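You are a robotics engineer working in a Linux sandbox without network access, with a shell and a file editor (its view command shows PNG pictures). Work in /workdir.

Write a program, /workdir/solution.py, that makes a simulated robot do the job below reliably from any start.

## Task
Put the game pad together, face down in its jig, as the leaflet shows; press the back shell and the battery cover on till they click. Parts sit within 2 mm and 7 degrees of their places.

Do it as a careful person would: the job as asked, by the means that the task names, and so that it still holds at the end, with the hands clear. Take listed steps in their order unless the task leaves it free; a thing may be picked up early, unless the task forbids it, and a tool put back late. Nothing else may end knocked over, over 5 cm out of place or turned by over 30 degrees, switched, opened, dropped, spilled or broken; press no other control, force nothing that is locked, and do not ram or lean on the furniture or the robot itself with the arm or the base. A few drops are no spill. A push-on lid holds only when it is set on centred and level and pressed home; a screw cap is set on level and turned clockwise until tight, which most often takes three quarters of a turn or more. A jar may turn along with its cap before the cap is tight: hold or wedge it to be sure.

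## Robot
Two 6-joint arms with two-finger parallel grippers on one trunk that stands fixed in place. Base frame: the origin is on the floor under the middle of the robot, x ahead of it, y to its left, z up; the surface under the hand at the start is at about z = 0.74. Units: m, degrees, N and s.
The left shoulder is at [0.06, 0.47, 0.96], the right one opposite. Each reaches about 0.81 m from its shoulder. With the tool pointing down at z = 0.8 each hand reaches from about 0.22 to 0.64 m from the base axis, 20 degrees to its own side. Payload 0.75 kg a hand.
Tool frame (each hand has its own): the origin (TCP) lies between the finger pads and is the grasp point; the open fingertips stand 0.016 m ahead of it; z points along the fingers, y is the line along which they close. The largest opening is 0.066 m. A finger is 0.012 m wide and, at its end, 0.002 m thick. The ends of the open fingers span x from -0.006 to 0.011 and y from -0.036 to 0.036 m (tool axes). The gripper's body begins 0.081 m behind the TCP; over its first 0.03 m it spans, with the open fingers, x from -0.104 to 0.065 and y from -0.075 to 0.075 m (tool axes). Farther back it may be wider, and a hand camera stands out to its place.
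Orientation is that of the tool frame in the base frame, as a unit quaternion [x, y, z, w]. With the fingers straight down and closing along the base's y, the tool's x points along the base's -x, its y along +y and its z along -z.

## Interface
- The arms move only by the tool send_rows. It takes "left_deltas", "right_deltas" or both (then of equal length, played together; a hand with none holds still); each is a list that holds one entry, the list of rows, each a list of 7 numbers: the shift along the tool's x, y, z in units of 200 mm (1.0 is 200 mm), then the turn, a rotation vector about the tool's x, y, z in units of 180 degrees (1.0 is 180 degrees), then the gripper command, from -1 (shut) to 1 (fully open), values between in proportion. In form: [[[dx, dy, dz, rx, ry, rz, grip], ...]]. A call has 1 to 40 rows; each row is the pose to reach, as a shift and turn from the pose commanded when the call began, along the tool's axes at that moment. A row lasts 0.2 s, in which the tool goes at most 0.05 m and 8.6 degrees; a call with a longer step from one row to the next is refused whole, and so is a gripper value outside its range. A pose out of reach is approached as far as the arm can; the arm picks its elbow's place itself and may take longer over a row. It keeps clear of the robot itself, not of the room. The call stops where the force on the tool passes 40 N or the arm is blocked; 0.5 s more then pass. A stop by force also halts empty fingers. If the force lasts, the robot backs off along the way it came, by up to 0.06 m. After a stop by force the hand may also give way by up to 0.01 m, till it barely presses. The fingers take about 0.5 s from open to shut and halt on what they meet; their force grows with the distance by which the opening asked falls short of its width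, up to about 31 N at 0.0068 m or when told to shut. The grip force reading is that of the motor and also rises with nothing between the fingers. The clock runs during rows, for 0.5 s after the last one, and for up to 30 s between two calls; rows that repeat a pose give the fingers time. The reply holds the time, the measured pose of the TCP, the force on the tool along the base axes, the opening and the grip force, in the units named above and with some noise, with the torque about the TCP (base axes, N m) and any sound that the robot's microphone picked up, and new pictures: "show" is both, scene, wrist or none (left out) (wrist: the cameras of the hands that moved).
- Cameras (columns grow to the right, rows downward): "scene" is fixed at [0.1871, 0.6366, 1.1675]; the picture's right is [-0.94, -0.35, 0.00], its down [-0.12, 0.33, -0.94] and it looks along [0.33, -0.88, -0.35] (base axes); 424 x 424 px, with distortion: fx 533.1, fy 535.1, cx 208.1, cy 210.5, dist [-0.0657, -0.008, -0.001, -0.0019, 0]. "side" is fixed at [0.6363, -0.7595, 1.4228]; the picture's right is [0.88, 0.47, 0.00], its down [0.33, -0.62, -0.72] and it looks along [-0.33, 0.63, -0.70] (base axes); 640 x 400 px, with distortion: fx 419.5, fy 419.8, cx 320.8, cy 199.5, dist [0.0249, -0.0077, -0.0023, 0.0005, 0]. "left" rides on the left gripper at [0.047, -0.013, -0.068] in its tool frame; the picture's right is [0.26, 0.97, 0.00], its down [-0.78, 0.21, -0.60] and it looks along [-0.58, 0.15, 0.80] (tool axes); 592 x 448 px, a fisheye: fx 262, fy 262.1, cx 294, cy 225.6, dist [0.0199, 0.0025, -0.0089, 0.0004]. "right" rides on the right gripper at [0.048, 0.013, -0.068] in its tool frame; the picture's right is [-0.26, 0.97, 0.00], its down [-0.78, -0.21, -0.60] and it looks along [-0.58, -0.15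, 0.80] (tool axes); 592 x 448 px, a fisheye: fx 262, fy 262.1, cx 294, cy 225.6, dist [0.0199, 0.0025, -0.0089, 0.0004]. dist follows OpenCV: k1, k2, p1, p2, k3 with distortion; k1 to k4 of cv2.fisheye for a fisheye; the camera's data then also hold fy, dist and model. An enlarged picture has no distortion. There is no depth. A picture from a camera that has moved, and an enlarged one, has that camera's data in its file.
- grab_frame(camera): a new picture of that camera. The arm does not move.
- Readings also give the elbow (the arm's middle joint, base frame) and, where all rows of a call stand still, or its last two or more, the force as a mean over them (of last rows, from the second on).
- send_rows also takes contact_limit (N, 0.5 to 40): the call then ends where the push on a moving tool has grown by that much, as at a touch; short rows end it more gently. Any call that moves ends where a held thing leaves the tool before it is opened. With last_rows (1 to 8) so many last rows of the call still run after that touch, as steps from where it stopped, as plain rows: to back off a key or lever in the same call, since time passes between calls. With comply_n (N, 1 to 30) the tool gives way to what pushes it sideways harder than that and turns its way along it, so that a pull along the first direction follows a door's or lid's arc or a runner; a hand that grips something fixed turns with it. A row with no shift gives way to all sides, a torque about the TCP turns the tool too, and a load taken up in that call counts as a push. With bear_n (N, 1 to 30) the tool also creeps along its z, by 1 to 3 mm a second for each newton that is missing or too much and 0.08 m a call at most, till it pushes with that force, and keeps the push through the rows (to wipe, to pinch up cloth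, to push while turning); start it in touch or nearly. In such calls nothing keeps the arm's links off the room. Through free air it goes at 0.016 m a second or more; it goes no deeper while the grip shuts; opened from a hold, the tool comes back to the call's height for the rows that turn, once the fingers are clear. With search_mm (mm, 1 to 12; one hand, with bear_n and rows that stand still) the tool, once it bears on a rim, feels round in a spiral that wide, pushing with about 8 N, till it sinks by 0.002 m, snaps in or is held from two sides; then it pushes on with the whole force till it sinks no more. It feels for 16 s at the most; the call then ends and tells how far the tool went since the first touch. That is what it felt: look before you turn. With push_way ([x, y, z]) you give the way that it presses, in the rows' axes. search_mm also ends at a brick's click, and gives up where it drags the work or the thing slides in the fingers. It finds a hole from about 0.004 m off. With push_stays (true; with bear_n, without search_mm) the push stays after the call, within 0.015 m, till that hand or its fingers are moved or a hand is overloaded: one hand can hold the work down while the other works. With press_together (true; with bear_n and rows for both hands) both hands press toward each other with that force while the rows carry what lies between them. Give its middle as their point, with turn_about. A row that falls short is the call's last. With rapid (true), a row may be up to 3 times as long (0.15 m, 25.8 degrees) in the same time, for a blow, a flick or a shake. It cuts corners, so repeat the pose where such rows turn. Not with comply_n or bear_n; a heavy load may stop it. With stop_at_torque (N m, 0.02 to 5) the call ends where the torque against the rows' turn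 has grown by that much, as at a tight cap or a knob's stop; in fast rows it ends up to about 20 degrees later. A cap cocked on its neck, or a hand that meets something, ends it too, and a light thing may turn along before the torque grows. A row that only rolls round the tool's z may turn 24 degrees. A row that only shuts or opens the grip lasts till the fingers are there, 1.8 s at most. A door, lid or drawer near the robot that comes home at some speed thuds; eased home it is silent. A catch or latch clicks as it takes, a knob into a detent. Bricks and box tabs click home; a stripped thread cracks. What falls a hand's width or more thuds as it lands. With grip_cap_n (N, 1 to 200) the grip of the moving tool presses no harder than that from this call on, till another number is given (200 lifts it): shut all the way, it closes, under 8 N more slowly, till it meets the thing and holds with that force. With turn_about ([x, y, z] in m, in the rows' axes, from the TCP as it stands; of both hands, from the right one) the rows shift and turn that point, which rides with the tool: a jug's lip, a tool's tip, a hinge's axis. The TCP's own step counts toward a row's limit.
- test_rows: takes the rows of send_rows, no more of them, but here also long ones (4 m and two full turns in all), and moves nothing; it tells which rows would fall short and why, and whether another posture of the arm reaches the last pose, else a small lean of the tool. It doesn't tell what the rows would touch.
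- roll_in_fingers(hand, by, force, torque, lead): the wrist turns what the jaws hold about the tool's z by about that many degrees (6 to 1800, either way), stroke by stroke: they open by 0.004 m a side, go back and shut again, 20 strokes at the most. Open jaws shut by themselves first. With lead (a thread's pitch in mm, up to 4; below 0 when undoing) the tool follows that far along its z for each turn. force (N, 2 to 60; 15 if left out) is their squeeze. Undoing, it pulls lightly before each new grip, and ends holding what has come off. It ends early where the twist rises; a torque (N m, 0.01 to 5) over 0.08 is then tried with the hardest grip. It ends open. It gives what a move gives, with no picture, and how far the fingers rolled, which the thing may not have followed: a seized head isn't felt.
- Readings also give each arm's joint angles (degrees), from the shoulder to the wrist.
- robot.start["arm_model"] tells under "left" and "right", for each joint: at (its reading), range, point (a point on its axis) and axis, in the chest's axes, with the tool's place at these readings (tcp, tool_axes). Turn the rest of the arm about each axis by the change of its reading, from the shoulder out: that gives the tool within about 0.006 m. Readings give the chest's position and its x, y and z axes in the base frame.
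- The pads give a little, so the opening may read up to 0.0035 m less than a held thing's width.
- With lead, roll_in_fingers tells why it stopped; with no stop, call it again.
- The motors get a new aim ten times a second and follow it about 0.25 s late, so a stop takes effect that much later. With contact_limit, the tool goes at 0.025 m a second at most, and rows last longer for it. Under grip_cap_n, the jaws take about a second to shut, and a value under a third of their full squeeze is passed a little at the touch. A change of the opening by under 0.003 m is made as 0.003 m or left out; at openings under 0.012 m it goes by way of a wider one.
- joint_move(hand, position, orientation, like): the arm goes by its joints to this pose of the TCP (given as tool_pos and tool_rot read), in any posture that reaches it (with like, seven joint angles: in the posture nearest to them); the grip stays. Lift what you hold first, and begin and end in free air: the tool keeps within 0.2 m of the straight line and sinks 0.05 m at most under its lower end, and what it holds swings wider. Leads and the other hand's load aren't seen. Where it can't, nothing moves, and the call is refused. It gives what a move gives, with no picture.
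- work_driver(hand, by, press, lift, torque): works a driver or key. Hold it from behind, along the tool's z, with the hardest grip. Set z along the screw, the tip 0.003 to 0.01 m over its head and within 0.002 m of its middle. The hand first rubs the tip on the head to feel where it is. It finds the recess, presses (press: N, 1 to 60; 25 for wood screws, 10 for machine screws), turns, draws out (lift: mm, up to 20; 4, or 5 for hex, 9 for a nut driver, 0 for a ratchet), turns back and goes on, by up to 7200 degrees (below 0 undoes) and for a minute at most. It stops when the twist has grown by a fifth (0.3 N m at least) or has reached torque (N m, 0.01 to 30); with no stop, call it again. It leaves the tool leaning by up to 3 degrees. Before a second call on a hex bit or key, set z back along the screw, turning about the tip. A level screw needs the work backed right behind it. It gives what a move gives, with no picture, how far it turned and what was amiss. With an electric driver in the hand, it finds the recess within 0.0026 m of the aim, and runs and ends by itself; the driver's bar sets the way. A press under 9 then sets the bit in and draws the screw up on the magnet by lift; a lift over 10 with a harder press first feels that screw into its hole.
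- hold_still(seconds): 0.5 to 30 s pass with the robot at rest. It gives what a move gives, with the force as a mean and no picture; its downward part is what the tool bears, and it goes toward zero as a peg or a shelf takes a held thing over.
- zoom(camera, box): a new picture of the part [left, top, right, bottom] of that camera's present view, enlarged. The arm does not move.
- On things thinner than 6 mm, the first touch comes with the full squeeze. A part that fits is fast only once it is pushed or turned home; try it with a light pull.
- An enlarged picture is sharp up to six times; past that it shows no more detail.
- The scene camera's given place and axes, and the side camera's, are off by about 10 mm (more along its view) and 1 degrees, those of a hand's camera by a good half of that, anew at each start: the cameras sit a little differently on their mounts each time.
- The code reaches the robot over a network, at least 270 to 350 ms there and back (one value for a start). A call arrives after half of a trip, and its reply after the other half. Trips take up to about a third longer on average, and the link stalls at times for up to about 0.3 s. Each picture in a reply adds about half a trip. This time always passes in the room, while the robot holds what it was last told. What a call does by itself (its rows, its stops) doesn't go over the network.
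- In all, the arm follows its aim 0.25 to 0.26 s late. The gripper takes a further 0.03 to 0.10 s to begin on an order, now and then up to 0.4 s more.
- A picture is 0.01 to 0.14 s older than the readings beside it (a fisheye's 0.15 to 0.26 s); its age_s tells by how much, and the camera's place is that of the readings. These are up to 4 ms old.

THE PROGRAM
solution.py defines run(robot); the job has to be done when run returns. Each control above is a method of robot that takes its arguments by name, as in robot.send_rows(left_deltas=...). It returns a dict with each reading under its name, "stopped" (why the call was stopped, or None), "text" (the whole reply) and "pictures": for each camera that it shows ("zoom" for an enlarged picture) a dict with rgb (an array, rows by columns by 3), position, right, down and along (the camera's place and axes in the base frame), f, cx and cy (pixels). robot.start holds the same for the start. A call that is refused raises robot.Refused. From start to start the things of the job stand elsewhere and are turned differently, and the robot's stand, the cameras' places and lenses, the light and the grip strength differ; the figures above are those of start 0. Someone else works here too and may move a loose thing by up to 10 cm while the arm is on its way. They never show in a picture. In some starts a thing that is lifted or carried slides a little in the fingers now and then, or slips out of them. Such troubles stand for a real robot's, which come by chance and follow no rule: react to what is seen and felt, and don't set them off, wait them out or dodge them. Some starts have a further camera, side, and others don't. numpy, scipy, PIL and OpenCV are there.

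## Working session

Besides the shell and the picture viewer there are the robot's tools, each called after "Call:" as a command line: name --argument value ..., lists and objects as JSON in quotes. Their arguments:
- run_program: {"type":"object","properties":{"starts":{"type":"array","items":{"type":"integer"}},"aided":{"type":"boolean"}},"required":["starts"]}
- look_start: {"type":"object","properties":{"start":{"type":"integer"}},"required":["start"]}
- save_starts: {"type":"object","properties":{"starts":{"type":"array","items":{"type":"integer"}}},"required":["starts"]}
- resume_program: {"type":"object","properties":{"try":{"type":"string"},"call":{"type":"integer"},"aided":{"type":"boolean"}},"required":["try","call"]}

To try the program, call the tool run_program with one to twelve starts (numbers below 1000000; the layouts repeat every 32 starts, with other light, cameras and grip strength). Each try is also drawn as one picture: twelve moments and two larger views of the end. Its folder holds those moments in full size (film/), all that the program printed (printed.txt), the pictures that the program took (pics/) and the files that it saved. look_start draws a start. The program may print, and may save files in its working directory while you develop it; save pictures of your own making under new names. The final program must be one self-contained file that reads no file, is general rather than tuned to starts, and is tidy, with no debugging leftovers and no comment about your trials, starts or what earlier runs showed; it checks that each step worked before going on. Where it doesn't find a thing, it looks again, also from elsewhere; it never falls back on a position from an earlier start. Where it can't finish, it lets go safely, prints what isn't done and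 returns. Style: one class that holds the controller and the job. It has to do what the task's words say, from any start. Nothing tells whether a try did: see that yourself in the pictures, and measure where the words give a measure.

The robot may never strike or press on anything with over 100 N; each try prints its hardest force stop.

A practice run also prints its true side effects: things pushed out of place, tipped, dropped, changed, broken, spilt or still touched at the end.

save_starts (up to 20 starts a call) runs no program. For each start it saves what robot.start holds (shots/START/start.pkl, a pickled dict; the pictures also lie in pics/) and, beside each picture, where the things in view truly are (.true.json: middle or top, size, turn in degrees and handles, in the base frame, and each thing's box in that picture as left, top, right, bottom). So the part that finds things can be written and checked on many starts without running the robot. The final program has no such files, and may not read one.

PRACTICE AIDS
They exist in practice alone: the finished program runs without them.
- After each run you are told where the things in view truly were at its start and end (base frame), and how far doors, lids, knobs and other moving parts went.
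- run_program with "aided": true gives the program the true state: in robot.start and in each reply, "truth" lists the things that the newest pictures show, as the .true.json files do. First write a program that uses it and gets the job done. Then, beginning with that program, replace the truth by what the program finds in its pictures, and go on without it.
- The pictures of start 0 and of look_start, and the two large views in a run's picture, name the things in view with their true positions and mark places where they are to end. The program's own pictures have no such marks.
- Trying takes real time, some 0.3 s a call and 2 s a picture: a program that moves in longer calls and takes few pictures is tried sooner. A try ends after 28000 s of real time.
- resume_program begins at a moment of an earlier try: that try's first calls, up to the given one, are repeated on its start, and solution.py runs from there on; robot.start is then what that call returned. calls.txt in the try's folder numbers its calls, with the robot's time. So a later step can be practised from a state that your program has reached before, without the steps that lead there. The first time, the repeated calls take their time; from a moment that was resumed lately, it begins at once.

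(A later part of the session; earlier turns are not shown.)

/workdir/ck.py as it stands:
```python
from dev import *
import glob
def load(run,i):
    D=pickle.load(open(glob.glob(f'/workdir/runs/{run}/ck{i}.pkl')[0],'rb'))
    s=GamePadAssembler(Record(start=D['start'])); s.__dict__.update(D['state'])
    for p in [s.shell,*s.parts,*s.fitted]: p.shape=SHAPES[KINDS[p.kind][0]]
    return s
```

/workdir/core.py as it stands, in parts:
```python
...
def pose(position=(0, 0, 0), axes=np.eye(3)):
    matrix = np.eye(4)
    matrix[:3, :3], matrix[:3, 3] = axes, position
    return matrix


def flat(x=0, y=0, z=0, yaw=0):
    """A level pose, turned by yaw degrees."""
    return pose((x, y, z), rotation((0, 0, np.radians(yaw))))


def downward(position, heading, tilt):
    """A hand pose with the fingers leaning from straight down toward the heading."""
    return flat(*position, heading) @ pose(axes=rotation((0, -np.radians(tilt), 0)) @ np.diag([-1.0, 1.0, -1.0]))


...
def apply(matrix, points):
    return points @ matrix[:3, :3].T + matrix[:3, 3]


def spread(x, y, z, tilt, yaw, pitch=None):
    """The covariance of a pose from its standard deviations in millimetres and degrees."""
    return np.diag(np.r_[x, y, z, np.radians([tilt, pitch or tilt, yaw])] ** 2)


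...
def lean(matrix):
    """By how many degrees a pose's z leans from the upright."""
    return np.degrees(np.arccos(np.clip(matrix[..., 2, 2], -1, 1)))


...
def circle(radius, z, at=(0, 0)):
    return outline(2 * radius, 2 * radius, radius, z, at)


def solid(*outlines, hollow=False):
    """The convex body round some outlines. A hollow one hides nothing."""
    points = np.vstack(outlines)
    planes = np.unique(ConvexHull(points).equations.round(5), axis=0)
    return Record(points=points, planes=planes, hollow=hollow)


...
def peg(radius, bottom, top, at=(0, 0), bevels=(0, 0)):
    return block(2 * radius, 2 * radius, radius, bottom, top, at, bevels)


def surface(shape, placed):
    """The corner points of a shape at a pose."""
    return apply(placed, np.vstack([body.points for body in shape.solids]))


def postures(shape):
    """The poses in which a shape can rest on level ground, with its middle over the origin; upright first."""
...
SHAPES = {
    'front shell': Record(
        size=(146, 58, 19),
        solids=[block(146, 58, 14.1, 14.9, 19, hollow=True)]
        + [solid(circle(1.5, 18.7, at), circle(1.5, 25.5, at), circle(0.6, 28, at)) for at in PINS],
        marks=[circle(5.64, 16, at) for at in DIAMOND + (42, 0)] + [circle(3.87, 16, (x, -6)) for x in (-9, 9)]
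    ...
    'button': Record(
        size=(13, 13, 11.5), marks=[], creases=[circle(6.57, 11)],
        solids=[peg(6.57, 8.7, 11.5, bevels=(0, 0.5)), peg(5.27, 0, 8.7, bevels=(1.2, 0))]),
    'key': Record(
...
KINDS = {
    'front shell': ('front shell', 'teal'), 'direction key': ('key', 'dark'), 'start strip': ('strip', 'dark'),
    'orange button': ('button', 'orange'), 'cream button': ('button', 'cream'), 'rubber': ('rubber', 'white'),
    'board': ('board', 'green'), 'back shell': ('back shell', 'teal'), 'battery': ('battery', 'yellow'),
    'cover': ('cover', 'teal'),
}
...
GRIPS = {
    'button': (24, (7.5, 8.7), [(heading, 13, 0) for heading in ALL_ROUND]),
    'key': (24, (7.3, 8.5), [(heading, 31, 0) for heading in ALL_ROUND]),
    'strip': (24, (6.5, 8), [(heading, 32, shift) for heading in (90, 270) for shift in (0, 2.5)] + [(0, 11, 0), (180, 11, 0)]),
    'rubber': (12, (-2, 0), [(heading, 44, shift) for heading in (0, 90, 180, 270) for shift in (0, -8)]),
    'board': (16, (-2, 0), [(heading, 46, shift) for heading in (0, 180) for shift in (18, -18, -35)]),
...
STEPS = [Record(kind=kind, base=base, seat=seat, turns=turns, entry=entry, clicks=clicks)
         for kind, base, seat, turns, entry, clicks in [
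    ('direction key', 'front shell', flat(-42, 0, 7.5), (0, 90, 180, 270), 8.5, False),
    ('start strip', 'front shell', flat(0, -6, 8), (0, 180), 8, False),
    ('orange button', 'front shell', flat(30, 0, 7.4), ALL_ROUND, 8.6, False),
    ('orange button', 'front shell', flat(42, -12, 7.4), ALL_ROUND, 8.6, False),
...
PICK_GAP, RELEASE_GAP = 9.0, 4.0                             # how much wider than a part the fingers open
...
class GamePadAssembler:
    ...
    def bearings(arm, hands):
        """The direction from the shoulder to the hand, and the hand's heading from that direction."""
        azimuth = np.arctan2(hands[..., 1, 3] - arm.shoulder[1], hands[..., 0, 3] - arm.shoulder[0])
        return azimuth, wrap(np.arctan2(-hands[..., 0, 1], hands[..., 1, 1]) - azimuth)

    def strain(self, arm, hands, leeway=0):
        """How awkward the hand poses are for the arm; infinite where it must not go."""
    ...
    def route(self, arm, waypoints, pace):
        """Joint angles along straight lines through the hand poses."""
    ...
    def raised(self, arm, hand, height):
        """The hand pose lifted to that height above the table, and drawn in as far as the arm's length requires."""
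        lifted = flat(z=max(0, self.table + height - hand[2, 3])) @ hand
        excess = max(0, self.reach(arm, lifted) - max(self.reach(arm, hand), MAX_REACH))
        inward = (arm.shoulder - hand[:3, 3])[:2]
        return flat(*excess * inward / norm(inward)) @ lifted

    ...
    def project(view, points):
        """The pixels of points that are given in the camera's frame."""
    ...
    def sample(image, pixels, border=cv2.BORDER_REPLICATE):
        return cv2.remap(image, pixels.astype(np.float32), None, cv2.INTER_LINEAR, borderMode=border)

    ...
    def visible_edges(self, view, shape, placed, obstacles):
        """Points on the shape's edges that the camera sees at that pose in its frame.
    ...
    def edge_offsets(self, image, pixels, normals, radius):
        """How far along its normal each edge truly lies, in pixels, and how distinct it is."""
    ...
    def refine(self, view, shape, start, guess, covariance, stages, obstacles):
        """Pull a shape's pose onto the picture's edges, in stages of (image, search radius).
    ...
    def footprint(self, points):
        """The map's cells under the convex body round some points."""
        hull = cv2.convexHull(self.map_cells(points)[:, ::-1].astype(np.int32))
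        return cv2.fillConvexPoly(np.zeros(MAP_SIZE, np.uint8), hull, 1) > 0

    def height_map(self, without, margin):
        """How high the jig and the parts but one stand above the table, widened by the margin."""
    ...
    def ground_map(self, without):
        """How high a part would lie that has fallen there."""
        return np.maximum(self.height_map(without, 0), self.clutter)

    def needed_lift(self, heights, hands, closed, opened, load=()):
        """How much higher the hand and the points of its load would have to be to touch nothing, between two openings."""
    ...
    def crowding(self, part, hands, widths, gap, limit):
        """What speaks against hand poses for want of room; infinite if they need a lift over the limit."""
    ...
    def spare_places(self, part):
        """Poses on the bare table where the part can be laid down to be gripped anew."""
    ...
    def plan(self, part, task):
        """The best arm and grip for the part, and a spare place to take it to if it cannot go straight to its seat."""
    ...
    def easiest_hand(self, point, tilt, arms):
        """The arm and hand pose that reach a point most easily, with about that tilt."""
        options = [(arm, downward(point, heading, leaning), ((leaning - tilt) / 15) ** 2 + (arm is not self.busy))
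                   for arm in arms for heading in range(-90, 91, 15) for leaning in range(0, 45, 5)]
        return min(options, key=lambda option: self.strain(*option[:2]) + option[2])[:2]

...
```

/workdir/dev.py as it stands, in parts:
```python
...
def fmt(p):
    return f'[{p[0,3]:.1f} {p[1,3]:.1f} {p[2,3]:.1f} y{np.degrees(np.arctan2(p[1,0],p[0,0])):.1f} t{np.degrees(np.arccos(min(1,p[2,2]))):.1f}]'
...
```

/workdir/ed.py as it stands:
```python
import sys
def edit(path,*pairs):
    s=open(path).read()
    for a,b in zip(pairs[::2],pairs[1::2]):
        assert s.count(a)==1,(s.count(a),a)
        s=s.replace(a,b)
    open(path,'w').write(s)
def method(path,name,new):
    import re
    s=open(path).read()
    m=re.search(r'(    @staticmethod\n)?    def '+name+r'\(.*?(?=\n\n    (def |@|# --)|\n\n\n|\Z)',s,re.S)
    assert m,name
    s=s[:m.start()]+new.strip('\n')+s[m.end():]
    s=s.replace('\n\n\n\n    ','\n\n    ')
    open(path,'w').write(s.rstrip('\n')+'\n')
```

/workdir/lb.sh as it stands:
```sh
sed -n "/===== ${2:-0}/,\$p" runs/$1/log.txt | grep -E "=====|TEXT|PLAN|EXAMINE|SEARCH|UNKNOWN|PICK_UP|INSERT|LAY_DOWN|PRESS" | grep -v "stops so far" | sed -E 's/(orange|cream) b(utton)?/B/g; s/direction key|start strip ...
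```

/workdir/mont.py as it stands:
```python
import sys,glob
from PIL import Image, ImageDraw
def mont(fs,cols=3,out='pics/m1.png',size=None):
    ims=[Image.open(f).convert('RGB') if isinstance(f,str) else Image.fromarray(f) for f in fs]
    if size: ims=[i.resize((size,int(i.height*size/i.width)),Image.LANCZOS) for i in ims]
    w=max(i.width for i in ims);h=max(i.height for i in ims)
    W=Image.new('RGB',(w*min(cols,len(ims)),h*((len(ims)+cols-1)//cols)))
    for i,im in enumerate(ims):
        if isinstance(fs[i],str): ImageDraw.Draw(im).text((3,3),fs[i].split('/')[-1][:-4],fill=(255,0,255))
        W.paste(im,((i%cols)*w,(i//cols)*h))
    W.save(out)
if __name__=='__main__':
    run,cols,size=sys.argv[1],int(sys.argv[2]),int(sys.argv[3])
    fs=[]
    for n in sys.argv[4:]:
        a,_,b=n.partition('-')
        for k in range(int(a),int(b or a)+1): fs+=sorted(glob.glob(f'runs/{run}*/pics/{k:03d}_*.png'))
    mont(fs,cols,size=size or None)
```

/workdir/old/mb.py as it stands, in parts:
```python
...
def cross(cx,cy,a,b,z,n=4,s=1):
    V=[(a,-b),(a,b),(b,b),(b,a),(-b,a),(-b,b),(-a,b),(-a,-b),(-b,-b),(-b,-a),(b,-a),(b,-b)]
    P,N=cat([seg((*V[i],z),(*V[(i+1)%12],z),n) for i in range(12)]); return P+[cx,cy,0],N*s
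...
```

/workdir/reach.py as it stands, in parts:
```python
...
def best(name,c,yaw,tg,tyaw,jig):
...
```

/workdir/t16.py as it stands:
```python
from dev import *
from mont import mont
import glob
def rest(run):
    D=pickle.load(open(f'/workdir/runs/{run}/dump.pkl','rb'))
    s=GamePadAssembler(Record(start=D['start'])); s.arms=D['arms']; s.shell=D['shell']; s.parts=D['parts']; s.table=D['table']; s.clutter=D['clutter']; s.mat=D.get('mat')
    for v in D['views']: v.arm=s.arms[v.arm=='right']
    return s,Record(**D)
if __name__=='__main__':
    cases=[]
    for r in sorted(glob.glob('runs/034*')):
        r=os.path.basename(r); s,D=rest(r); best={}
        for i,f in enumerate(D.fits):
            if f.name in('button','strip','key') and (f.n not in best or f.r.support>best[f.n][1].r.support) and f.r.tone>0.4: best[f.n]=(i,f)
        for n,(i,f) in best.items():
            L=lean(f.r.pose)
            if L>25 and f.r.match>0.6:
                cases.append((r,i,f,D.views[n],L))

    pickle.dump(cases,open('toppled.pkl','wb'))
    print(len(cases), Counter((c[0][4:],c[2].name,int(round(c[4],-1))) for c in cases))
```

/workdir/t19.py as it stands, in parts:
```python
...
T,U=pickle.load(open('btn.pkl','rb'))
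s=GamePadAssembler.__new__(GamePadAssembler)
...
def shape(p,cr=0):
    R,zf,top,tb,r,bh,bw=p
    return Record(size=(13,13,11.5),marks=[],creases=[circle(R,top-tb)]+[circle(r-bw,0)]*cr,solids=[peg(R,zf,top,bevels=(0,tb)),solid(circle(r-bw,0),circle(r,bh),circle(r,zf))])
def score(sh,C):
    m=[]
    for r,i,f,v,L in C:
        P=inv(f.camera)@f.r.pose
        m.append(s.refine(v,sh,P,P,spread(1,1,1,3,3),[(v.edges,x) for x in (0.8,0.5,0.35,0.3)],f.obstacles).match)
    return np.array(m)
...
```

```bash
cd /workdir && cat > t20.py <<'E'
from t19 import *
sh=shape([6.57,8.85,11.5,0.5,5.21,1.5,1.2]); m=score(sh,T); ims=[]
for k in np.argsort(m)[:10]:
    r,i,f,v,L=T[k]; P=inv(f.camera)@f.r.pose
    P=s.refine(v,sh,P,P,spread(1,1,1,3,3),[(v.edges,x) for x in (0.8,0.5,0.35,0.3)],f.obstacles).pose
    pts,px,n,ty=s.visible_edges(v,sh,P,f.obstacles); reach=np.maximum(0.3*v.lens['f']/apply(P,pts)[:,2],2.5); off,st=s.edge_offsets(v.edges,px,n,reach)
    c=s.project(v,apply(P,np.array([0,0,6.]))); h=10*v.lens['f']/P[2,3]
    g=np.moveaxis(np.indices((300,300))[::-1],0,2)/150-1
    im=s.sample((255*(v.rgb/255.)**.75).astype(np.uint8),c+g*h)
    for u,o,t,rr in zip(px,off,st,reach):
        col=(0,0,255) if t<0.3*st.max() else (255,0,0) if abs(o)/max(rr/5,.7)>1.5 else (0,255,0)
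        cv2.circle(im,tuple(((u-c)/h*150+150).round().astype(int).tolist()),1,col,-1)
    cv2.putText(im,f'{r[9:]} {i} L{L:.0f} m{m[k]:.2f}',(2,12),0,.4,(255,0,255),1); ims.append(im)
mont(ims,5)
E
python t20.py
```

```text
(no output)
```

View /workdir/pics/m1.png

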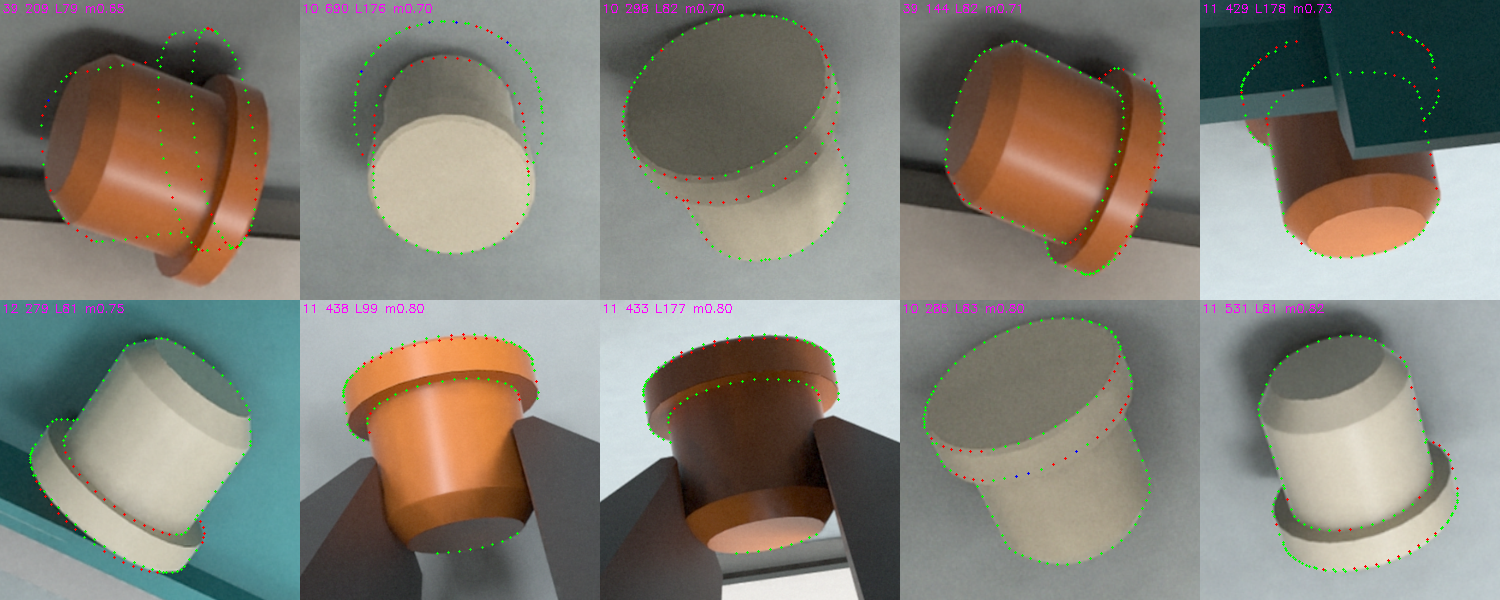

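```bash
cd /workdir && cat > t21.py <<'E'
from t19 import *
T=[c for c in T if c[1] not in (209,690,429)]
def shape(p,cr):
    R,zf,top,tb,r,bh,bw=p
    C={'a':circle(R,top-tb),'b':circle(R-tb,top),'c':circle(R,zf),'d':circle(r,bh),'e':circle(r-bw,0)}
    return Record(size=(13,13,11.5),marks=[],creases=[C[c] for c in cr],solids=[peg(R,zf,top,bevels=(0,tb)),solid(circle(r-bw,0),circle(r,bh),circle(r,zf))])
p=np.array([6.5,9.0,11.5,0.5,5.2,1.6,1.2]); f=lambda p:(score(shape(p,'abcde'),T).mean(),)
b=f(p); print(b)
for st in (0.3,0.15,0.15,0.08):
  for k in (1,5,6,4,3,0):
    for d in (st,-st):
        moved=False
        while True:
            q=p.copy(); q[k]+=d*(0.4 if k in(0,4) else 1); n=f(q)
            if sum(n)>sum(b)+0.001: p,b,moved=q,n,True
            else: break
        if moved: break
  print(p,b,flush=True)
for cr in ('a','b','ab','ae','be','bce','ace','bcde'):
    a,u=score(shape(p,cr),T),score(shape(p,cr),U); print(cr,np.array([a.mean(),np.percentile(a,10),u.mean(),np.percentile(u,10),u.min()]).round(3).tolist())
u=score(SHAPES['button'],U); print(u.mean(),np.percentile(u,10),u.min())
E
time python t21.py
```

```text
(np.float64(0.8110330657636902),)
[ 6.5  8.7 11.5  0.8  5.2  1.6  1.2] (np.float64(0.8458578560966153),)
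[ 6.5   8.7  11.5   0.65  5.2   1.6   1.2 ] (np.float64(0.8662744032688612),)
[ 6.5   8.7  11.5   0.65  5.2   1.6   1.2 ] (np.float64(0.8662744032688612),)
[ 6.47  8.78 11.5   0.65  5.2   1.6   1.28] (np.float64(0.8914978854969202),)
a [0.893, 0.72, 0.963, 0.916, 0.866]
b [0.827, 0.698, 0.723, 0.567, 0.444]
ab [0.855, 0.82, 0.82, 0.719, 0.648]
ae [0.917, 0.845, 0.964, 0.918, 0.864]
be [0.835, 0.7, 0.727, 0.567, 0.444]
bce [0.891, 0.81, 0.792, 0.657, 0.569]
ace [0.931, 0.869, 0.954, 0.898, 0.806]
bcde [0.899, 0.829, 0.802, 0.671, 0.569]
0.9541314987153666 0.880134212657642 0.8295454545454546
real	0m36.587s
user	0m36.130s
sys	0m0.635s
```

```bash
cd /workdir && cat > t22.py <<'E'
from t19 import *
T=[c for c in T if c[1] not in (209,690,429)]
def shape(p,cr):
    R,zf,top,tb,r,bh,bw=p
    C={'a':circle(R,top-tb),'b':circle(R-tb,top),'c':circle(R,zf),'d':circle(r,bh),'e':circle(r-bw,0)}
    return Record(size=(13,13,11.5),marks=[],creases=[C[c] for c in cr],solids=[peg(R,zf,top,bevels=(0,tb)),solid(circle(r-bw,0),circle(r,bh),circle(r,zf))])
U=[]
for r in ['035_start3','035_start39','035_start66','035_start74','035_start76','035_start64']:
    S,D=rest(r); best={}
    for i,f in enumerate(D.fits):
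        if f.name=='button' and f.r.match>0.8 and f.r.tone>0.4 and lean(f.r.pose)<20: best.setdefault(f.n,(r,i,f,D.views[f.n],S.table))
    for c in best.values():
        v=c[3]; z=c[2].r.pose[2,3]-S.table
        k='table' if abs(z)<2 and v.opening>18 else 'seat' if 14<v.opening<18 and z<11 else None
        if k:
            v.rgb=v.lens['rgb'].astype(np.float32); v.edges=cv2.GaussianBlur(np.sqrt(v.rgb/v.rgb.mean()*30000),(0,0),0.8); U.append((k,c))
def zs(sh):
    out={}
    for k,(r,i,f,v,t) in U:
        P=inv(f.camera)@f.r.pose; q=s.refine(v,sh,P,P,spread(2,2,2,3,3),[(v.edges,x) for x in (0.8,0.5,0.35,0.3,0.3)],f.obstacles)
        out.setdefault(k+f.colour,[]).append(((f.camera@q.pose)[2,3]-t-(7.4 if k=='seat' else 0),q.match))
    return ' '.join(f'{k} z{np.mean(v,0)[0]:.2f}±{np.std(v,0)[0]:.2f} m{np.mean(v,0)[1]:.3f}' for k,v in sorted(out.items()))
print('old',zs(SHAPES['button']))
for p,cr in [([6.47,8.78,11.5,.65,5.2,1.6,1.28],'ae'),([6.5,8.8,11.5,.65,5.2,1.6,1.25],'ace'),([6.57,8.8,11.5,.65,5.27,1.6,1.3],'ae'),([6.53,8.8,11.5,.6,5.23,1.6,1.3],'ace')]:
    print(p,cr,score(shape(p,cr),T).mean().round(3),zs(shape(p,cr)))
E
time python t22.py
```

```text
old seatcream z0.98±0.79 m0.995 seatorange z0.27±0.20 m0.987 tablecream z0.07±0.43 m0.913 tableorange z0.06±0.29 m0.953
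[6.47, 8.78, 11.5, 0.65, 5.2, 1.6, 1.28] ae 0.914 seatcream z2.66±0.75 m0.994 seatorange z1.94±0.32 m0.993 tablecream z2.10±0.50 m0.934 tableorange z1.98±0.52 m0.957
[6.5, 8.8, 11.5, 0.65, 5.2, 1.6, 1.25] ace 0.928 seatcream z2.32±0.75 m0.991 seatorange z1.59±0.28 m0.989 tablecream z1.86±0.48 m0.924 tableorange z1.72±0.47 m0.947
[6.57, 8.8, 11.5, 0.65, 5.27, 1.6, 1.3] ae 0.893 seatcream z1.49±0.78 m0.995 seatorange z0.81±0.17 m0.992 tablecream z1.09±0.41 m0.924 tableorange z1.01±0.35 m0.936
[6.53, 8.8, 11.5, 0.6, 5.23, 1.6, 1.3] ace 0.93 seatcream z1.85±0.75 m0.993 seatorange z1.08±0.21 m0.993 tablecream z1.39±0.43 m0.926 tableorange z1.26±0.38 m0.953
real	0m17.649s
user	0m15.553s
sys	0m1.896s
```

```bash
cd /workdir && sed -i 's/^for p,cr in .*/for p,cr in [([6.61,8.9,11.6,.6,5.3,1.6,1.3],"ace"),([6.6,8.85,11.5,.55,5.28,1.6,1.3],"ace"),([6.6,8.85,11.5,.55,5.28,1.6,1.3],"ae"),([6.58,8.8,11.5,.5,5.27,1.6,1.3],"ace")]:/' t22.py && python t22.py
```

```text
old seatcream z0.98±0.79 m0.995 seatorange z0.27±0.20 m0.987 tablecream z0.07±0.43 m0.913 tableorange z0.06±0.29 m0.953
[6.61, 8.9, 11.6, 0.6, 5.3, 1.6, 1.3] ace 0.926 seatcream z0.78±0.79 m0.992 seatorange z0.06±0.13 m0.991 tablecream z0.29±0.42 m0.927 tableorange z0.21±0.33 m0.947
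[6.6, 8.85, 11.5, 0.55, 5.28, 1.6, 1.3] ace 0.915 seatcream z0.97±0.80 m0.990 seatorange z0.22±0.11 m0.987 tablecream z0.55±0.43 m0.922 tableorange z0.45±0.33 m0.942
[6.6, 8.85, 11.5, 0.55, 5.28, 1.6, 1.3] ae 0.904 seatcream z0.95±0.79 m0.994 seatorange z0.26±0.15 m0.994 tablecream z0.57±0.42 m0.926 tableorange z0.49±0.33 m0.946
[6.58, 8.8, 11.5, 0.5, 5.27, 1.6, 1.3] ace 0.917 seatcream z0.99±0.77 m0.993 seatorange z0.19±0.15 m0.994 tablecream z0.57±0.42 m0.923 tableorange z0.47±0.32 m0.950
```

```bash
cd /workdir && python - <<'E'
from ed import *
edit('core.py',"""        size=(13, 13, 11.5), marks=[], creases=[circle(6.57, 11)],
        solids=[peg(6.57, 8.7, 11.5, bevels=(0, 0.5)), peg(5.27, 0, 8.7, bevels=(1.2, 0))]),""",
"""        size=(13, 13, 11.5), marks=[], creases=[circle(6.62, 11), circle(6.62, 8.9), circle(4, 0)],
        solids=[peg(6.62, 8.9, 11.6, bevels=(0, 0.6)), solid(circle(4, 0), circle(5.3, 1.6), circle(5.3, 8.9))]),""")
E
sh lb.sh 034_start46 9 | cut -c1-900; cat > t23.py <<'E'
from t16 import *
ims=[]
for r,name in [('034_start46','back shell'),('035_start70','back shell')]:
    s,D=rest(r); best={}
    for i,f in enumerate(D.fits):
        if f.name==name and 0.6<f.r.match<0.93 and f.r.tone>.4 and (f.n not in best or f.r.support>best[f.n][1].r.support): best[f.n]=(i,f)
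    for n,(i,f) in list(best.items())[:3]:
        ims.append(f'runs/{r}/f/{i:03d}.jpg'); print(r,i,fmt(f.r.pose),round(f.r.match,2))
mont(ims,3,size=500)
E
python t23.py
```

```text
1202 ===== 9 back shell call 477
 EX True [534 -126 741 y29 t0]; PICK_UP True; TEXT dropped back shell; SP False [481 62 766 y90 t2] 0 308; EX False [480 62 764 y91 t0]; UP; UP back she[483 56 765]5; SP False [486 54 766 y-85 t6] 03 356; EX False [482 56 764 y-86 t0]; UP back she[514 26 745]5 back she[485 52 765]5; PLAN none back shell [513 26 745 y49 t0]; SP False [513 26 745 y51 t0] 09 233; EX False [513 26 745 y49 t0]; SP False [486 53 766 y94 t8] 02 342; EX False [484 52 764 y-90 t0]; UP back she[480 56 765]5; UP back she[481 52 765]5; UP back she[469 52 765]5; SP False [468 52 764 y-107 t1] 04 227; EX False [468 52 764 y70 t0]; UP back she[485 70 765]5; SP False [486 68 767 y92 t9] 03 355; EX False [485 69 764 y-86 t0];
034_start46 377 [534.3 -127.2 740.9 y29.4 t0.1] 0.88
034_start46 378 [534.1 -127.0 754.5 y29.5 t0.1] 0.88
034_start46 386 [481.5 62.7 766.1 y90.2 t2.9] 0.7
035_start70 185 [489.9 -281.0 753.1 y-28.6 t0.4] 0.89
035_start70 189 [483.7 -143.8 742.1 y-157.6 t5.3] 0.83
035_start70 191 [482.0 -145.9 741.0 y22.5 t0.8] 0.74
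```

View /workdir/pics/m1.png

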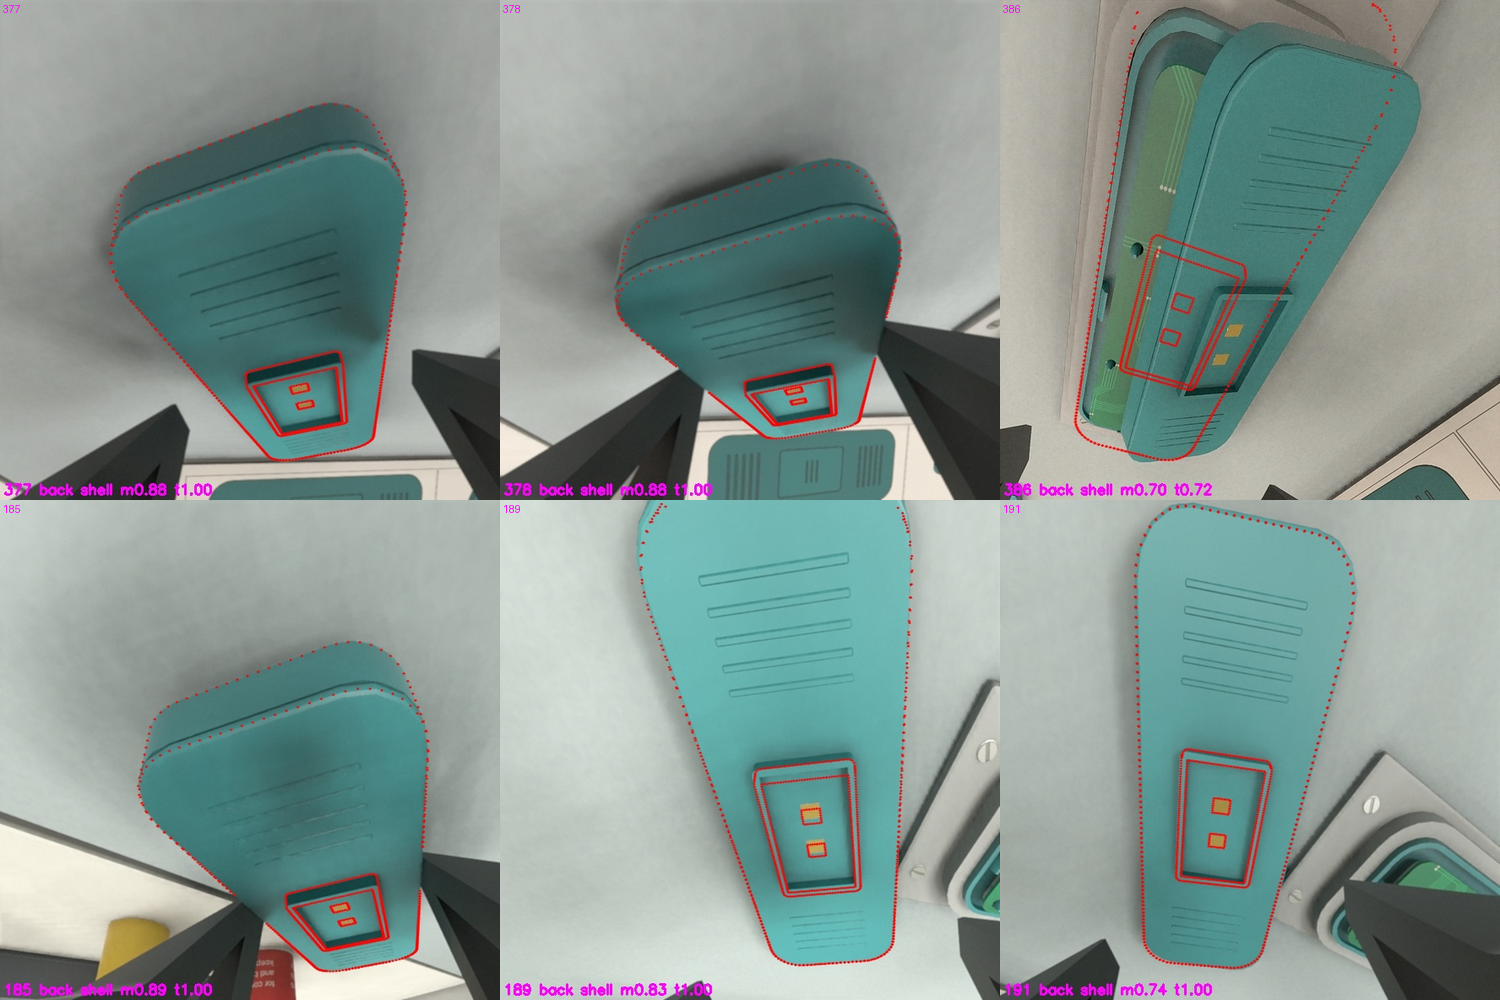

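```bash
cd /workdir && for r in runs/028* runs/029* runs/030* runs/035*; do awk -v r=$r '/=====/{k=$4" "$5} /held thing left/{f=1;print r,k,"SLIP";n=0} f&&/HELD|EXAMINE/{print "    ",substr($0,1,150); if(++n>=3||/EXAMINE True/)f=0}' $r/log.txt; done | sed -E 's/chg \[[^]]*\]//' | tr -s ' '; for r in runs/028* runs/030* runs/035*; do awk -v r=$r '/=====/{k=$4" "$5} /HELD True/{gsub(/[][]/," "); d=sqrt($6*$6+$8*$8); if(d>3||$10>8||$10<-8) print r,k,"slide",$6,$7,$8,$9,$10,$11}' $r/log.txt; done | tr -s ' ' | cut -c6- | head -40
```

```text
runs/028_start3 orange button SLIP
runs/028_start3 orange button SLIP
 671.2 HELD False 0.0 [-6.1 -128.9 62.0 y94.6 t0.8]
 674.9 EXAMINE False [396.6 -91.2 740.5 y4.7 t0.8]
 687.5 EXAMINE True [387.4 -108.2 751.7 y-139.5 t179.9]
runs/028_start33 orange button SLIP
runs/028_start33 orange button SLIP
 264.6 HELD False 0.0 [129.4 -89.6 56.2 y19.8 t0.7]
 272.2 EXAMINE False [479.5 -230.7 754.3 y-70.4 t0.7]
 288.2 EXAMINE False [352.2 141.3 740.6 y-45.0 t0.0]
runs/028_start41 rubber call SLIP
runs/028_start41 rubber call SLIP
 620.3 HELD False 12.6 [43.3 -0.3 31.7 y90.1 t0.2]
 625.6 HELD False 0.0 [32.7 -92.4 6.4 y45.4 t0.3]
 628.2 EXAMINE False [387.8 -80.0 740.0 y-44.6 t0.3]
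runs/035_start69 rubber call SLIP
runs/035_start69 rubber call SLIP
 600.3 HELD False 0.0 [15.8 -77.1 34.6 y61.5 t0.1]
 604.5 EXAMINE False [398.9 -113.3 740.9 y-28.0 t0.1]
 617.8 EXAMINE True [377.4 -105.6 741.7 y144.6 t0.2]
runs/035_start70 back shell SLIP
runs/035_start70 back shell SLIP
 621.7 HELD False 0.0 [136.4 15.3 36.8 y120.7 t0.1]
 626.1 EXAMINE False [489.5 -142.3 740.0 y30.1 t0.1]
 637.3 EXAMINE True [481.2 -145.3 742.1 y22.6 t5.1]
028_start3 cover call slide 2.04 -0.06 3.95 0.04 -1.08 0.08
028_start33 start strip slide -1.7 -0.02 -2.87 -1.6 -0.03 0.87
028_start41 back shell slide 2.36 -0.04 7.05 0.06 -0.16 0.1
028_start42 orange button slide 0.92 0.09 -0.96 -0.89 16.91 0.83
030_start33 cover call slide 2.09 0. 2.85 0.39 -0.18 -0.35
030_start34 cream button slide 0.61 0.01 0.03 -2.69 12.74 1.36
030_start41 orange button slide -0.23 0. -0.32 -1.93 -12.26 -0.24
030_start41 battery call slide -1.03 -0.06 -0.9 1.37 8.42 0.5
030_start42 battery call slide -1.21 0.05 -0.39 0.5 8.1 0.48
035_start33 cream button slide -0.36 0. -0.72 1.69 -14.87 0.13
035_start33 battery call slide -1.07 -0.06 -1.19 0.65 8.81 0.07
035_start39 cream button slide -0.56 -0.04 0.07 0.97 -8.83 0.04
035_start40 orange button slide -0.6 0.15 4.21 1.25 -1.21 -0.09
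035_start40 back shell slide 2.57 -0.27 2.2 -0.3 0.11 -0.34
035_start66 cream button slide -0.23 -0. -0.3 1.21 -8.7 -0.71
035_start69 battery call slide -1. -0.01 -0.76 0.36 8.61 0.46
035_start70 orange button slide 1.89 0.57 -3.24 1.21 -8.31 0.73
035_start70 cover call slide 2.65 0.03 3.2 -0.49 0.31 0.13
035_start73 cream button slide -0.22 -0. -0.51 1.94 -8.43 -0.1awk: fatal: cannot open file `runs/029_start34/log.txt' for reading: No such file or directory
```

```bash
cd /workdir && python - <<'E'
from ed import *
method('core.py','plan_righting','''
    def plan_righting(self, part):
        """A plan to turn a toppled part upright and to lay it down so.

        Where the wrist cannot do that at once, the part is laid on its side with its top toward the arm.
        """
        shape, force = part.shape, GRIPS[KINDS[part.kind][0]][0]
        width, round_part = shape.size[0], shape.size[0] == shape.size[1]
        axis = np.cross(part.pose[:3, 2], (0, 0, 1)) if round_part else part.pose[:3, 0]
        turns = range(0, 360, 30 if lean(part.pose) > 160 and round_part else 90 if shape is SHAPES['button'] else 180)
        centre, tilts = apply(part.pose, np.array([0, 0, 0.65 * shape.size[2]])), range(-35, 50, 10)
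        picks = np.array([downward(centre, np.degrees(np.arctan2(axis[1], axis[0])) + 90 + turn, tilt) @ flat(z=2)
                          for turn in turns for tilt in tilts])
        lifts = (self.needed_lift(self.height_map(part, 1), picks, width, width + PICK_GAP) + 1).clip(0)
        picks[:, 2, 3] += lifts
        pick_costs = np.where(lifts > 7, np.inf, lifts + self.crowding(part, picks, width, PICK_GAP, 1.5))
        spots = np.unique(self.spare_places(part)[:, :3, 3], axis=0)[::3] + (0, 0, 7)
        puts = np.array([downward((0, 0, 0), heading, tilt) for heading in range(-150, 180, 30) for tilt in tilts])
        puts = np.concatenate([pose(spot) @ puts for spot in spots])
        put_costs = self.crowding(part, puts, width, RELEASE_GAP, 0) + norm(puts[:, :3, 3] - centre, axis=1) / 200
        tops = np.einsum('pij,kj->pki', puts[:, :3, :3], (inv(picks) @ part.pose)[:, :3, 2])
        leans = np.degrees(np.arccos(tops[..., 2].clip(-1, 1)))
        settled = np.select([leans < 15, leans < 115], [0, 80], 180)
        plans = []
        for arm in self.arms:
            outward = np.cos(np.arctan2(tops[..., 1], tops[..., 0]) - self.bearings(arm, puts)[0][:, None])
            totals = (settled / 2 + np.abs(leans - settled) / 2 + 15 * outward * (settled > 0)
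                      + pick_costs + self.strain(arm, picks) + (put_costs + self.strain(arm, puts))[:, None])
            put, pick = np.unravel_index(totals.argmin(), totals.shape)
            grip = Record(hand=inv(part.pose) @ picks[pick], width=width, level=None, force=force)
            place = puts[put] @ inv(grip.hand)
            place[2, 3] += self.table - surface(shape, place)[:, 2].min()
            plans.append(Record(cost=totals.min(), arm=arm, grip=grip, spare=place))
        best = min(plans, key=lambda plan: plan.cost)
        return best if np.isfinite(best.cost) else None
''')
E
cat > t24.py <<'E'
from ck import *
rng=np.random.default_rng(int(sys.argv[1]))
stat=Counter()
for run in ['035_start3','035_start33','035_start40','035_start64','035_start70','035_start74']:
  for i in (0,1,2,4,11):
    for rep in range(3):
        s=load(run,i); task=STEPS[i]; part=[p for p in s.parts if p.kind==task.kind][0]
        P=postures(part.shape); g=s.ground_map(part)
        for _ in range(99):
            xy=part.pose[:2,3]+(s.shell.pose[:2,3]-part.pose[:2,3])*rng.random()+rng.normal(0,25,2)
            part.pose=flat(*xy,s.table,rng.random()*360)@P[rng.integers(1,len(P))]
            if g[s.footprint(surface(part.shape,part.pose))].max()<1: break
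        seq=[f'{lean(part.pose):.0f}']; p0=fmt(part.pose); out='loop'
        for k in range(5):
            p=s.plan(part,task)
            if p is None: out='none'; break
            L=lean(p.spare); seq.append(f'{p.arm.name[0]}{L:.0f}/c{p.cost:.0f}')
            try:
                arm=p.arm; arm.q=np.radians([arm.side*-10,20,60,0,70,0]); 
                for h in (part.pose@p.grip.hand,p.spare@p.grip.hand):
                    e=s.easiest_hand(h[:3,3]+(0,0,70),10,[arm])[1]
                    arm.q=s.route(arm,[e,s.raised(arm,h,70),h],35)[-1]
            except Unreachable as e: seq.append(str(e)); out='unreach'; break
            if L<15: out=f'ok{k+1}'; break
            q=min(P[1:],key=lambda q:abs(lean(q)-L)) if L>115 else P[1]
            top=p.spare[:3,2]; c=apply(p.spare,np.array([0,0,6.])); t0=q[:3,2]
            part.pose=flat(*c[:2],s.table,np.degrees(np.arctan2(top[1],top[0])-np.arctan2(t0[1],t0[0])))@q
        stat[task.kind[:5],out]+=1
        if out not in('ok1','ok2'): print(run,task.kind,p0,seq,out)
print(sorted(stat.items()))
print({k:[round(float(lean(q))) for q in postures(SHAPES[k])] for k in ('button','key','strip','cover','battery')})
E
time python t24.py 0
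```

```text
035_start3 direction key [597.2 -75.3 753.3 y178.8 t75.3] ['75'] none
035_start3 direction key [435.1 87.1 753.3 y-104.1 t75.3] ['75', 'l75/c35', 'l75/c28', 'l75/c27', 'l75/c27', 'l75/c27'] loop
035_start3 start strip [618.0 -88.5 750.8 y-4.1 t180.0] ['180'] none
035_start3 start strip [599.6 -123.4 750.8 y-165.1 t180.0] ['180'] none
035_start3 start strip [467.0 -101.3 743.7 y-113.7 t76.0] ['76', 'r76/c36', 'r76/c27', 'r76/c27', 'r76/c27', 'r76/c27'] loop
035_start3 orange button [475.0 -86.2 752.0 y141.0 t180.0] ['180', 'r100/c38', 'r80/c25', 'r80/c25', 'r80/c25', 'r80/c25'] loop
035_start3 orange button [452.1 -172.5 752.0 y-98.6 t180.0] ['180', 'r100/c38', 'r80/c25', 'r80/c25', 'r80/c25', 'r80/c25'] loop
035_start3 cream button [578.4 -68.9 745.4 y142.1 t79.8] ['80'] none
035_start33 direction key [447.5 -19.3 752.6 y177.9 t180.0] ['180', 'r100/c39', 'r75/c27', 'r75/c27', 'r75/c27', 'r75/c27'] loop
035_start33 direction key [642.2 -151.4 752.6 y-25.2 t180.0] ['180', 'r100/c40', 'r75/c27', 'r75/c27', 'r75/c27', 'r75/c27'] loop
035_start33 start strip [662.9 -103.5 751.5 y-92.3 t180.0] ['180'] none
035_start33 start strip [597.4 -250.4 744.4 y-143.9 t76.0] ['76', 'r76/c35', 'a pose is beyond the range of a joint'] unreach
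035_start33 orange button [622.2 -63.1 752.7 y-33.6 t180.0] ['180'] none
035_start33 orange button [516.1 -213.6 746.0 y-14.3 t79.8] ['80', 'r80/c34', 'r80/c26', 'r80/c26', 'r80/c26', 'r80/c26'] loop
035_start33 cream button [621.9 -125.0 752.7 y63.9 t180.0] ['180', 'r100/c46', 'r80/c25', 'r80/c25', 'r80/c25', 'r80/c25'] loop
035_start33 cream button [488.9 -112.9 752.7 y20.3 t180.0] ['180', 'r100/c41', 'r80/c25', 'r80/c25', 'r80/c25', 'r80/c25'] loop
035_start33 cover [611.3 -241.4 753.0 y125.1 t180.0] ['180', 'r110/c44', 'r80/c25', 'r80/c25', 'r80/c25', 'r80/c25'] loop
035_start33 cover [592.7 -298.3 753.0 y-128.6 t180.0] ['180', 'r110/c43', 'r80/c25', 'r80/c25', 'r80/c25', 'r80/c25'] loop
035_start33 cover [547.7 -322.6 753.0 y157.7 t180.0] ['180', 'r110/c52', 'r80/c25', 'r80/c25', 'r80/c25', 'r80/c25'] loop
035_start40 direction key [438.5 -82.8 752.7 y-157.3 t180.0] ['180', 'r100/c38', 'r75/c27', 'r75/c27', 'r75/c27', 'r75/c27'] loop
035_start40 direction key [583.1 0.3 752.7 y-18.9 t180.0] ['180', 'r100/c52', 'r75/c27', 'r75/c27', 'r75/c27', 'r75/c27'] loop
035_start40 start strip [431.2 -20.5 751.6 y-19.0 t180.0] ['180', 'l100/c41', 'l76/c27', 'l76/c27', 'l76/c27', 'l76/c27'] loop
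035_start40 start strip [583.4 65.0 744.5 y-168.2 t76.0] ['76'] none
035_start40 start strip [582.3 -47.5 751.6 y83.2 t180.0] ['180', 'r100/c49', 'r76/c27', 'r76/c27', 'r76/c27', 'r76/c27'] loop
035_start40 orange button [580.8 -25.1 746.2 y-105.7 t79.8] ['80', 'r80/c36', 'r80/c25', 'r80/c25', 'r80/c25', 'r80/c25'] loop
035_start40 orange button [473.9 9.3 752.8 y53.6 t180.0] ['180', 'l100/c39', 'l80/c25', 'l80/c25', 'l80/c25', 'l80/c25'] loop
035_start40 orange button [575.1 7.4 746.2 y-30.8 t79.8] ['80'] none
035_start40 cream button [455.8 -7.5 746.2 y-41.0 t79.8] ['80', 'l80/c27', 'l80/c25', 'l80/c25', 'l80/c25', 'l80/c25'] loop
035_start40 cream button [576.8 7.5 752.8 y111.3 t180.0] ['180'] none
035_start40 cover [385.4 -164.4 753.1 y-118.4 t180.0] ['180', 'r100/c38', 'r80/c25', 'r80/c25', 'r80/c25', 'r80/c25'] loop
035_start64 direction key [419.0 -162.2 754.0 y121.8 t75.3] ['75', 'r75/c28', 'r75/c28', 'r75/c28', 'r75/c28', 'r75/c28'] loop
035_start64 start strip [537.0 -198.5 751.5 y129.9 t180.0] ['180', 'r170/c83', 'r110/c54', 'r6/c8'] ok3
035_start64 start strip [527.3 -131.3 751.5 y66.1 t180.0] ['180'] none
035_start64 orange button [538.6 -109.9 752.7 y-31.0 t180.0] ['180', 'r100/c39', 'r80/c25', 'r80/c25', 'r80/c25', 'r80/c25'] loop
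035_start64 orange button [547.5 -140.8 752.7 y134.3 t180.0] ['180', 'r100/c40', 'r80/c25', 'r80/c25', 'r80/c25', 'r80/c25'] loop
035_start64 cream button [423.7 -184.6 746.0 y129.2 t79.8] ['80', 'r80/c27', 'r80/c25', 'r80/c25', 'r80/c25', 'r80/c25'] loop
035_start64 cream button [391.7 -118.3 746.0 y117.8 t79.8] ['80', 'r80/c26', 'r80/c25', 'r80/c25', 'r80/c25', 'r80/c25'] loop
035_start64 cream button [417.1 -124.8 752.7 y81.0 t180.0] ['180', 'r100/c39', 'r80/c25', 'r80/c25', 'r80/c25', 'r80/c25'] loop
035_start64 cover [392.5 -230.5 753.0 y-46.8 t180.0] ['180', 'r110/c49', 'r80/c26', 'r80/c25', 'r80/c25', 'r80/c25'] loop
035_start70 direction key [397.8 10.5 751.5 y-169.6 t180.0] ['180', 'l100/c38', 'l75/c28', 'l75/c28', 'l75/c28', 'l75/c28'] loop
035_start70 direction key [379.9 82.6 751.5 y-108.2 t180.0] ['180', 'l100/c38', 'l75/c28', 'l75/c28', 'l75/c28', 'l75/c28'] loop
035_start70 orange button [233.6 -146.3 751.6 y-89.4 t180.0] ['180', 'r100/c38', 'r80/c25', 'r80/c25', 'r80/c25', 'r80/c25'] loop
035_start70 orange button [315.2 -65.3 751.6 y-130.5 t180.0] ['180', 'r100/c38', 'r80/c25', 'r80/c25', 'r80/c25', 'r80/c25'] loop
035_start70 cream button [355.1 0.7 751.6 y120.9 t180.0] ['180', 'r100/c38', 'r80/c25', 'r80/c25', 'r80/c25', 'r80/c25'] loop
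035_start70 cream button [526.2 -14.3 751.6 y144.5 t180.0] ['180', 'r110/c57', 'r80/c25', 'r80/c25', 'r80/c25', 'r80/c25'] loop
035_start70 cover [417.3 10.5 751.9 y88.9 t180.0] ['180', 'l100/c38', 'l80/c25', 'l80/c25', 'l80/c25', 'l80/c25'] loop
035_start70 cover [396.2 217.8 751.9 y-78.3 t180.0] ['180', 'l100/c40', 'l80/c25', 'l80/c25', 'l80/c25', 'l80/c25'] loop
035_start74 direction key [539.3 -28.8 751.2 y1.4 t180.0] ['180', 'r100/c41', 'r75/c28', 'r75/c28', 'r75/c28', 'r75/c28'] loop
035_start74 start strip [535.9 -30.4 750.1 y18.5 t180.0] ['180'] none
035_start74 start strip [418.2 -218.2 750.1 y21.7 t180.0] ['180', 'r100/c39', 'r76/c27', 'r76/c27', 'r76/c27', 'r76/c27'] loop
035_start74 orange button [414.1 -35.1 751.3 y115.8 t180.0] ['180', 'r100/c38', 'r80/c25', 'r80/c25', 'r80/c25', 'r80/c25'] loop
035_start74 orange button [431.8 -83.5 751.3 y160.7 t180.0] ['180', 'r100/c43', 'r80/c25', 'r80/c25', 'r80/c25', 'r80/c25'] loop
035_start74 cream button [404.1 -223.6 751.3 y-135.5 t180.0] ['180', 'r100/c38', 'r80/c25', 'r80/c25', 'r80/c25', 'r80/c25'] loop
035_start74 cream button [414.4 -136.4 751.3 y50.3 t180.0] ['180', 'r100/c39', 'r80/c25', 'r80/c25', 'r80/c25', 'r80/c25'] loop
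035_start74 cream button [417.7 -301.0 744.6 y72.4 t79.8] ['80', 'r80/c26', 'r80/c25', 'r80/c25', 'r80/c25', 'r80/c25'] loop
035_start74 cover [411.9 -131.8 756.8 y-108.2 t90.0] ['90', 'r80/c28', 'r80/c25', 'r80/c25', 'r80/c25', 'r80/c25'] loop
035_start74 cover [400.4 -102.2 756.8 y169.9 t90.0] ['90', 'r80/c26', 'r80/c25', 'r80/c25', 'r80/c25', 'r80/c25'] loop
035_start74 cover [414.0 16.7 751.6 y-68.2 t180.0] ['180', 'l100/c42', 'l80/c25', 'l80/c25', 'l80/c25', 'l80/c25'] loop
[(('cover', 'loop'), 10), (('cover', 'ok1'), 4), (('cover', 'ok2'), 4), (('cream', 'loop'), 11), (('cream', 'none'), 2), (('cream', 'ok1'), 5), (('direc', 'loop'), 9), (('direc', 'none'), 1), (('direc', 'ok1'), 8), (('orang', 'loop'), 11), (('orang', 'none'), 2), (('orang', 'ok1'), 5), (('start', 'loop'), 4), (('start', 'none'), 6), (('start', 'ok1'), 6), (('start', 'ok3'), 1), (('start', 'unreach'), 1)]
{'button': [0, 80, 180], 'key': [0, 75, 180], 'strip': [0, 76, 180], 'cover': [0, 90, 180], 'battery': [0, 90, 180]}
real	6m1.894s
user	5m38.502s
sys	0m10.451s
```

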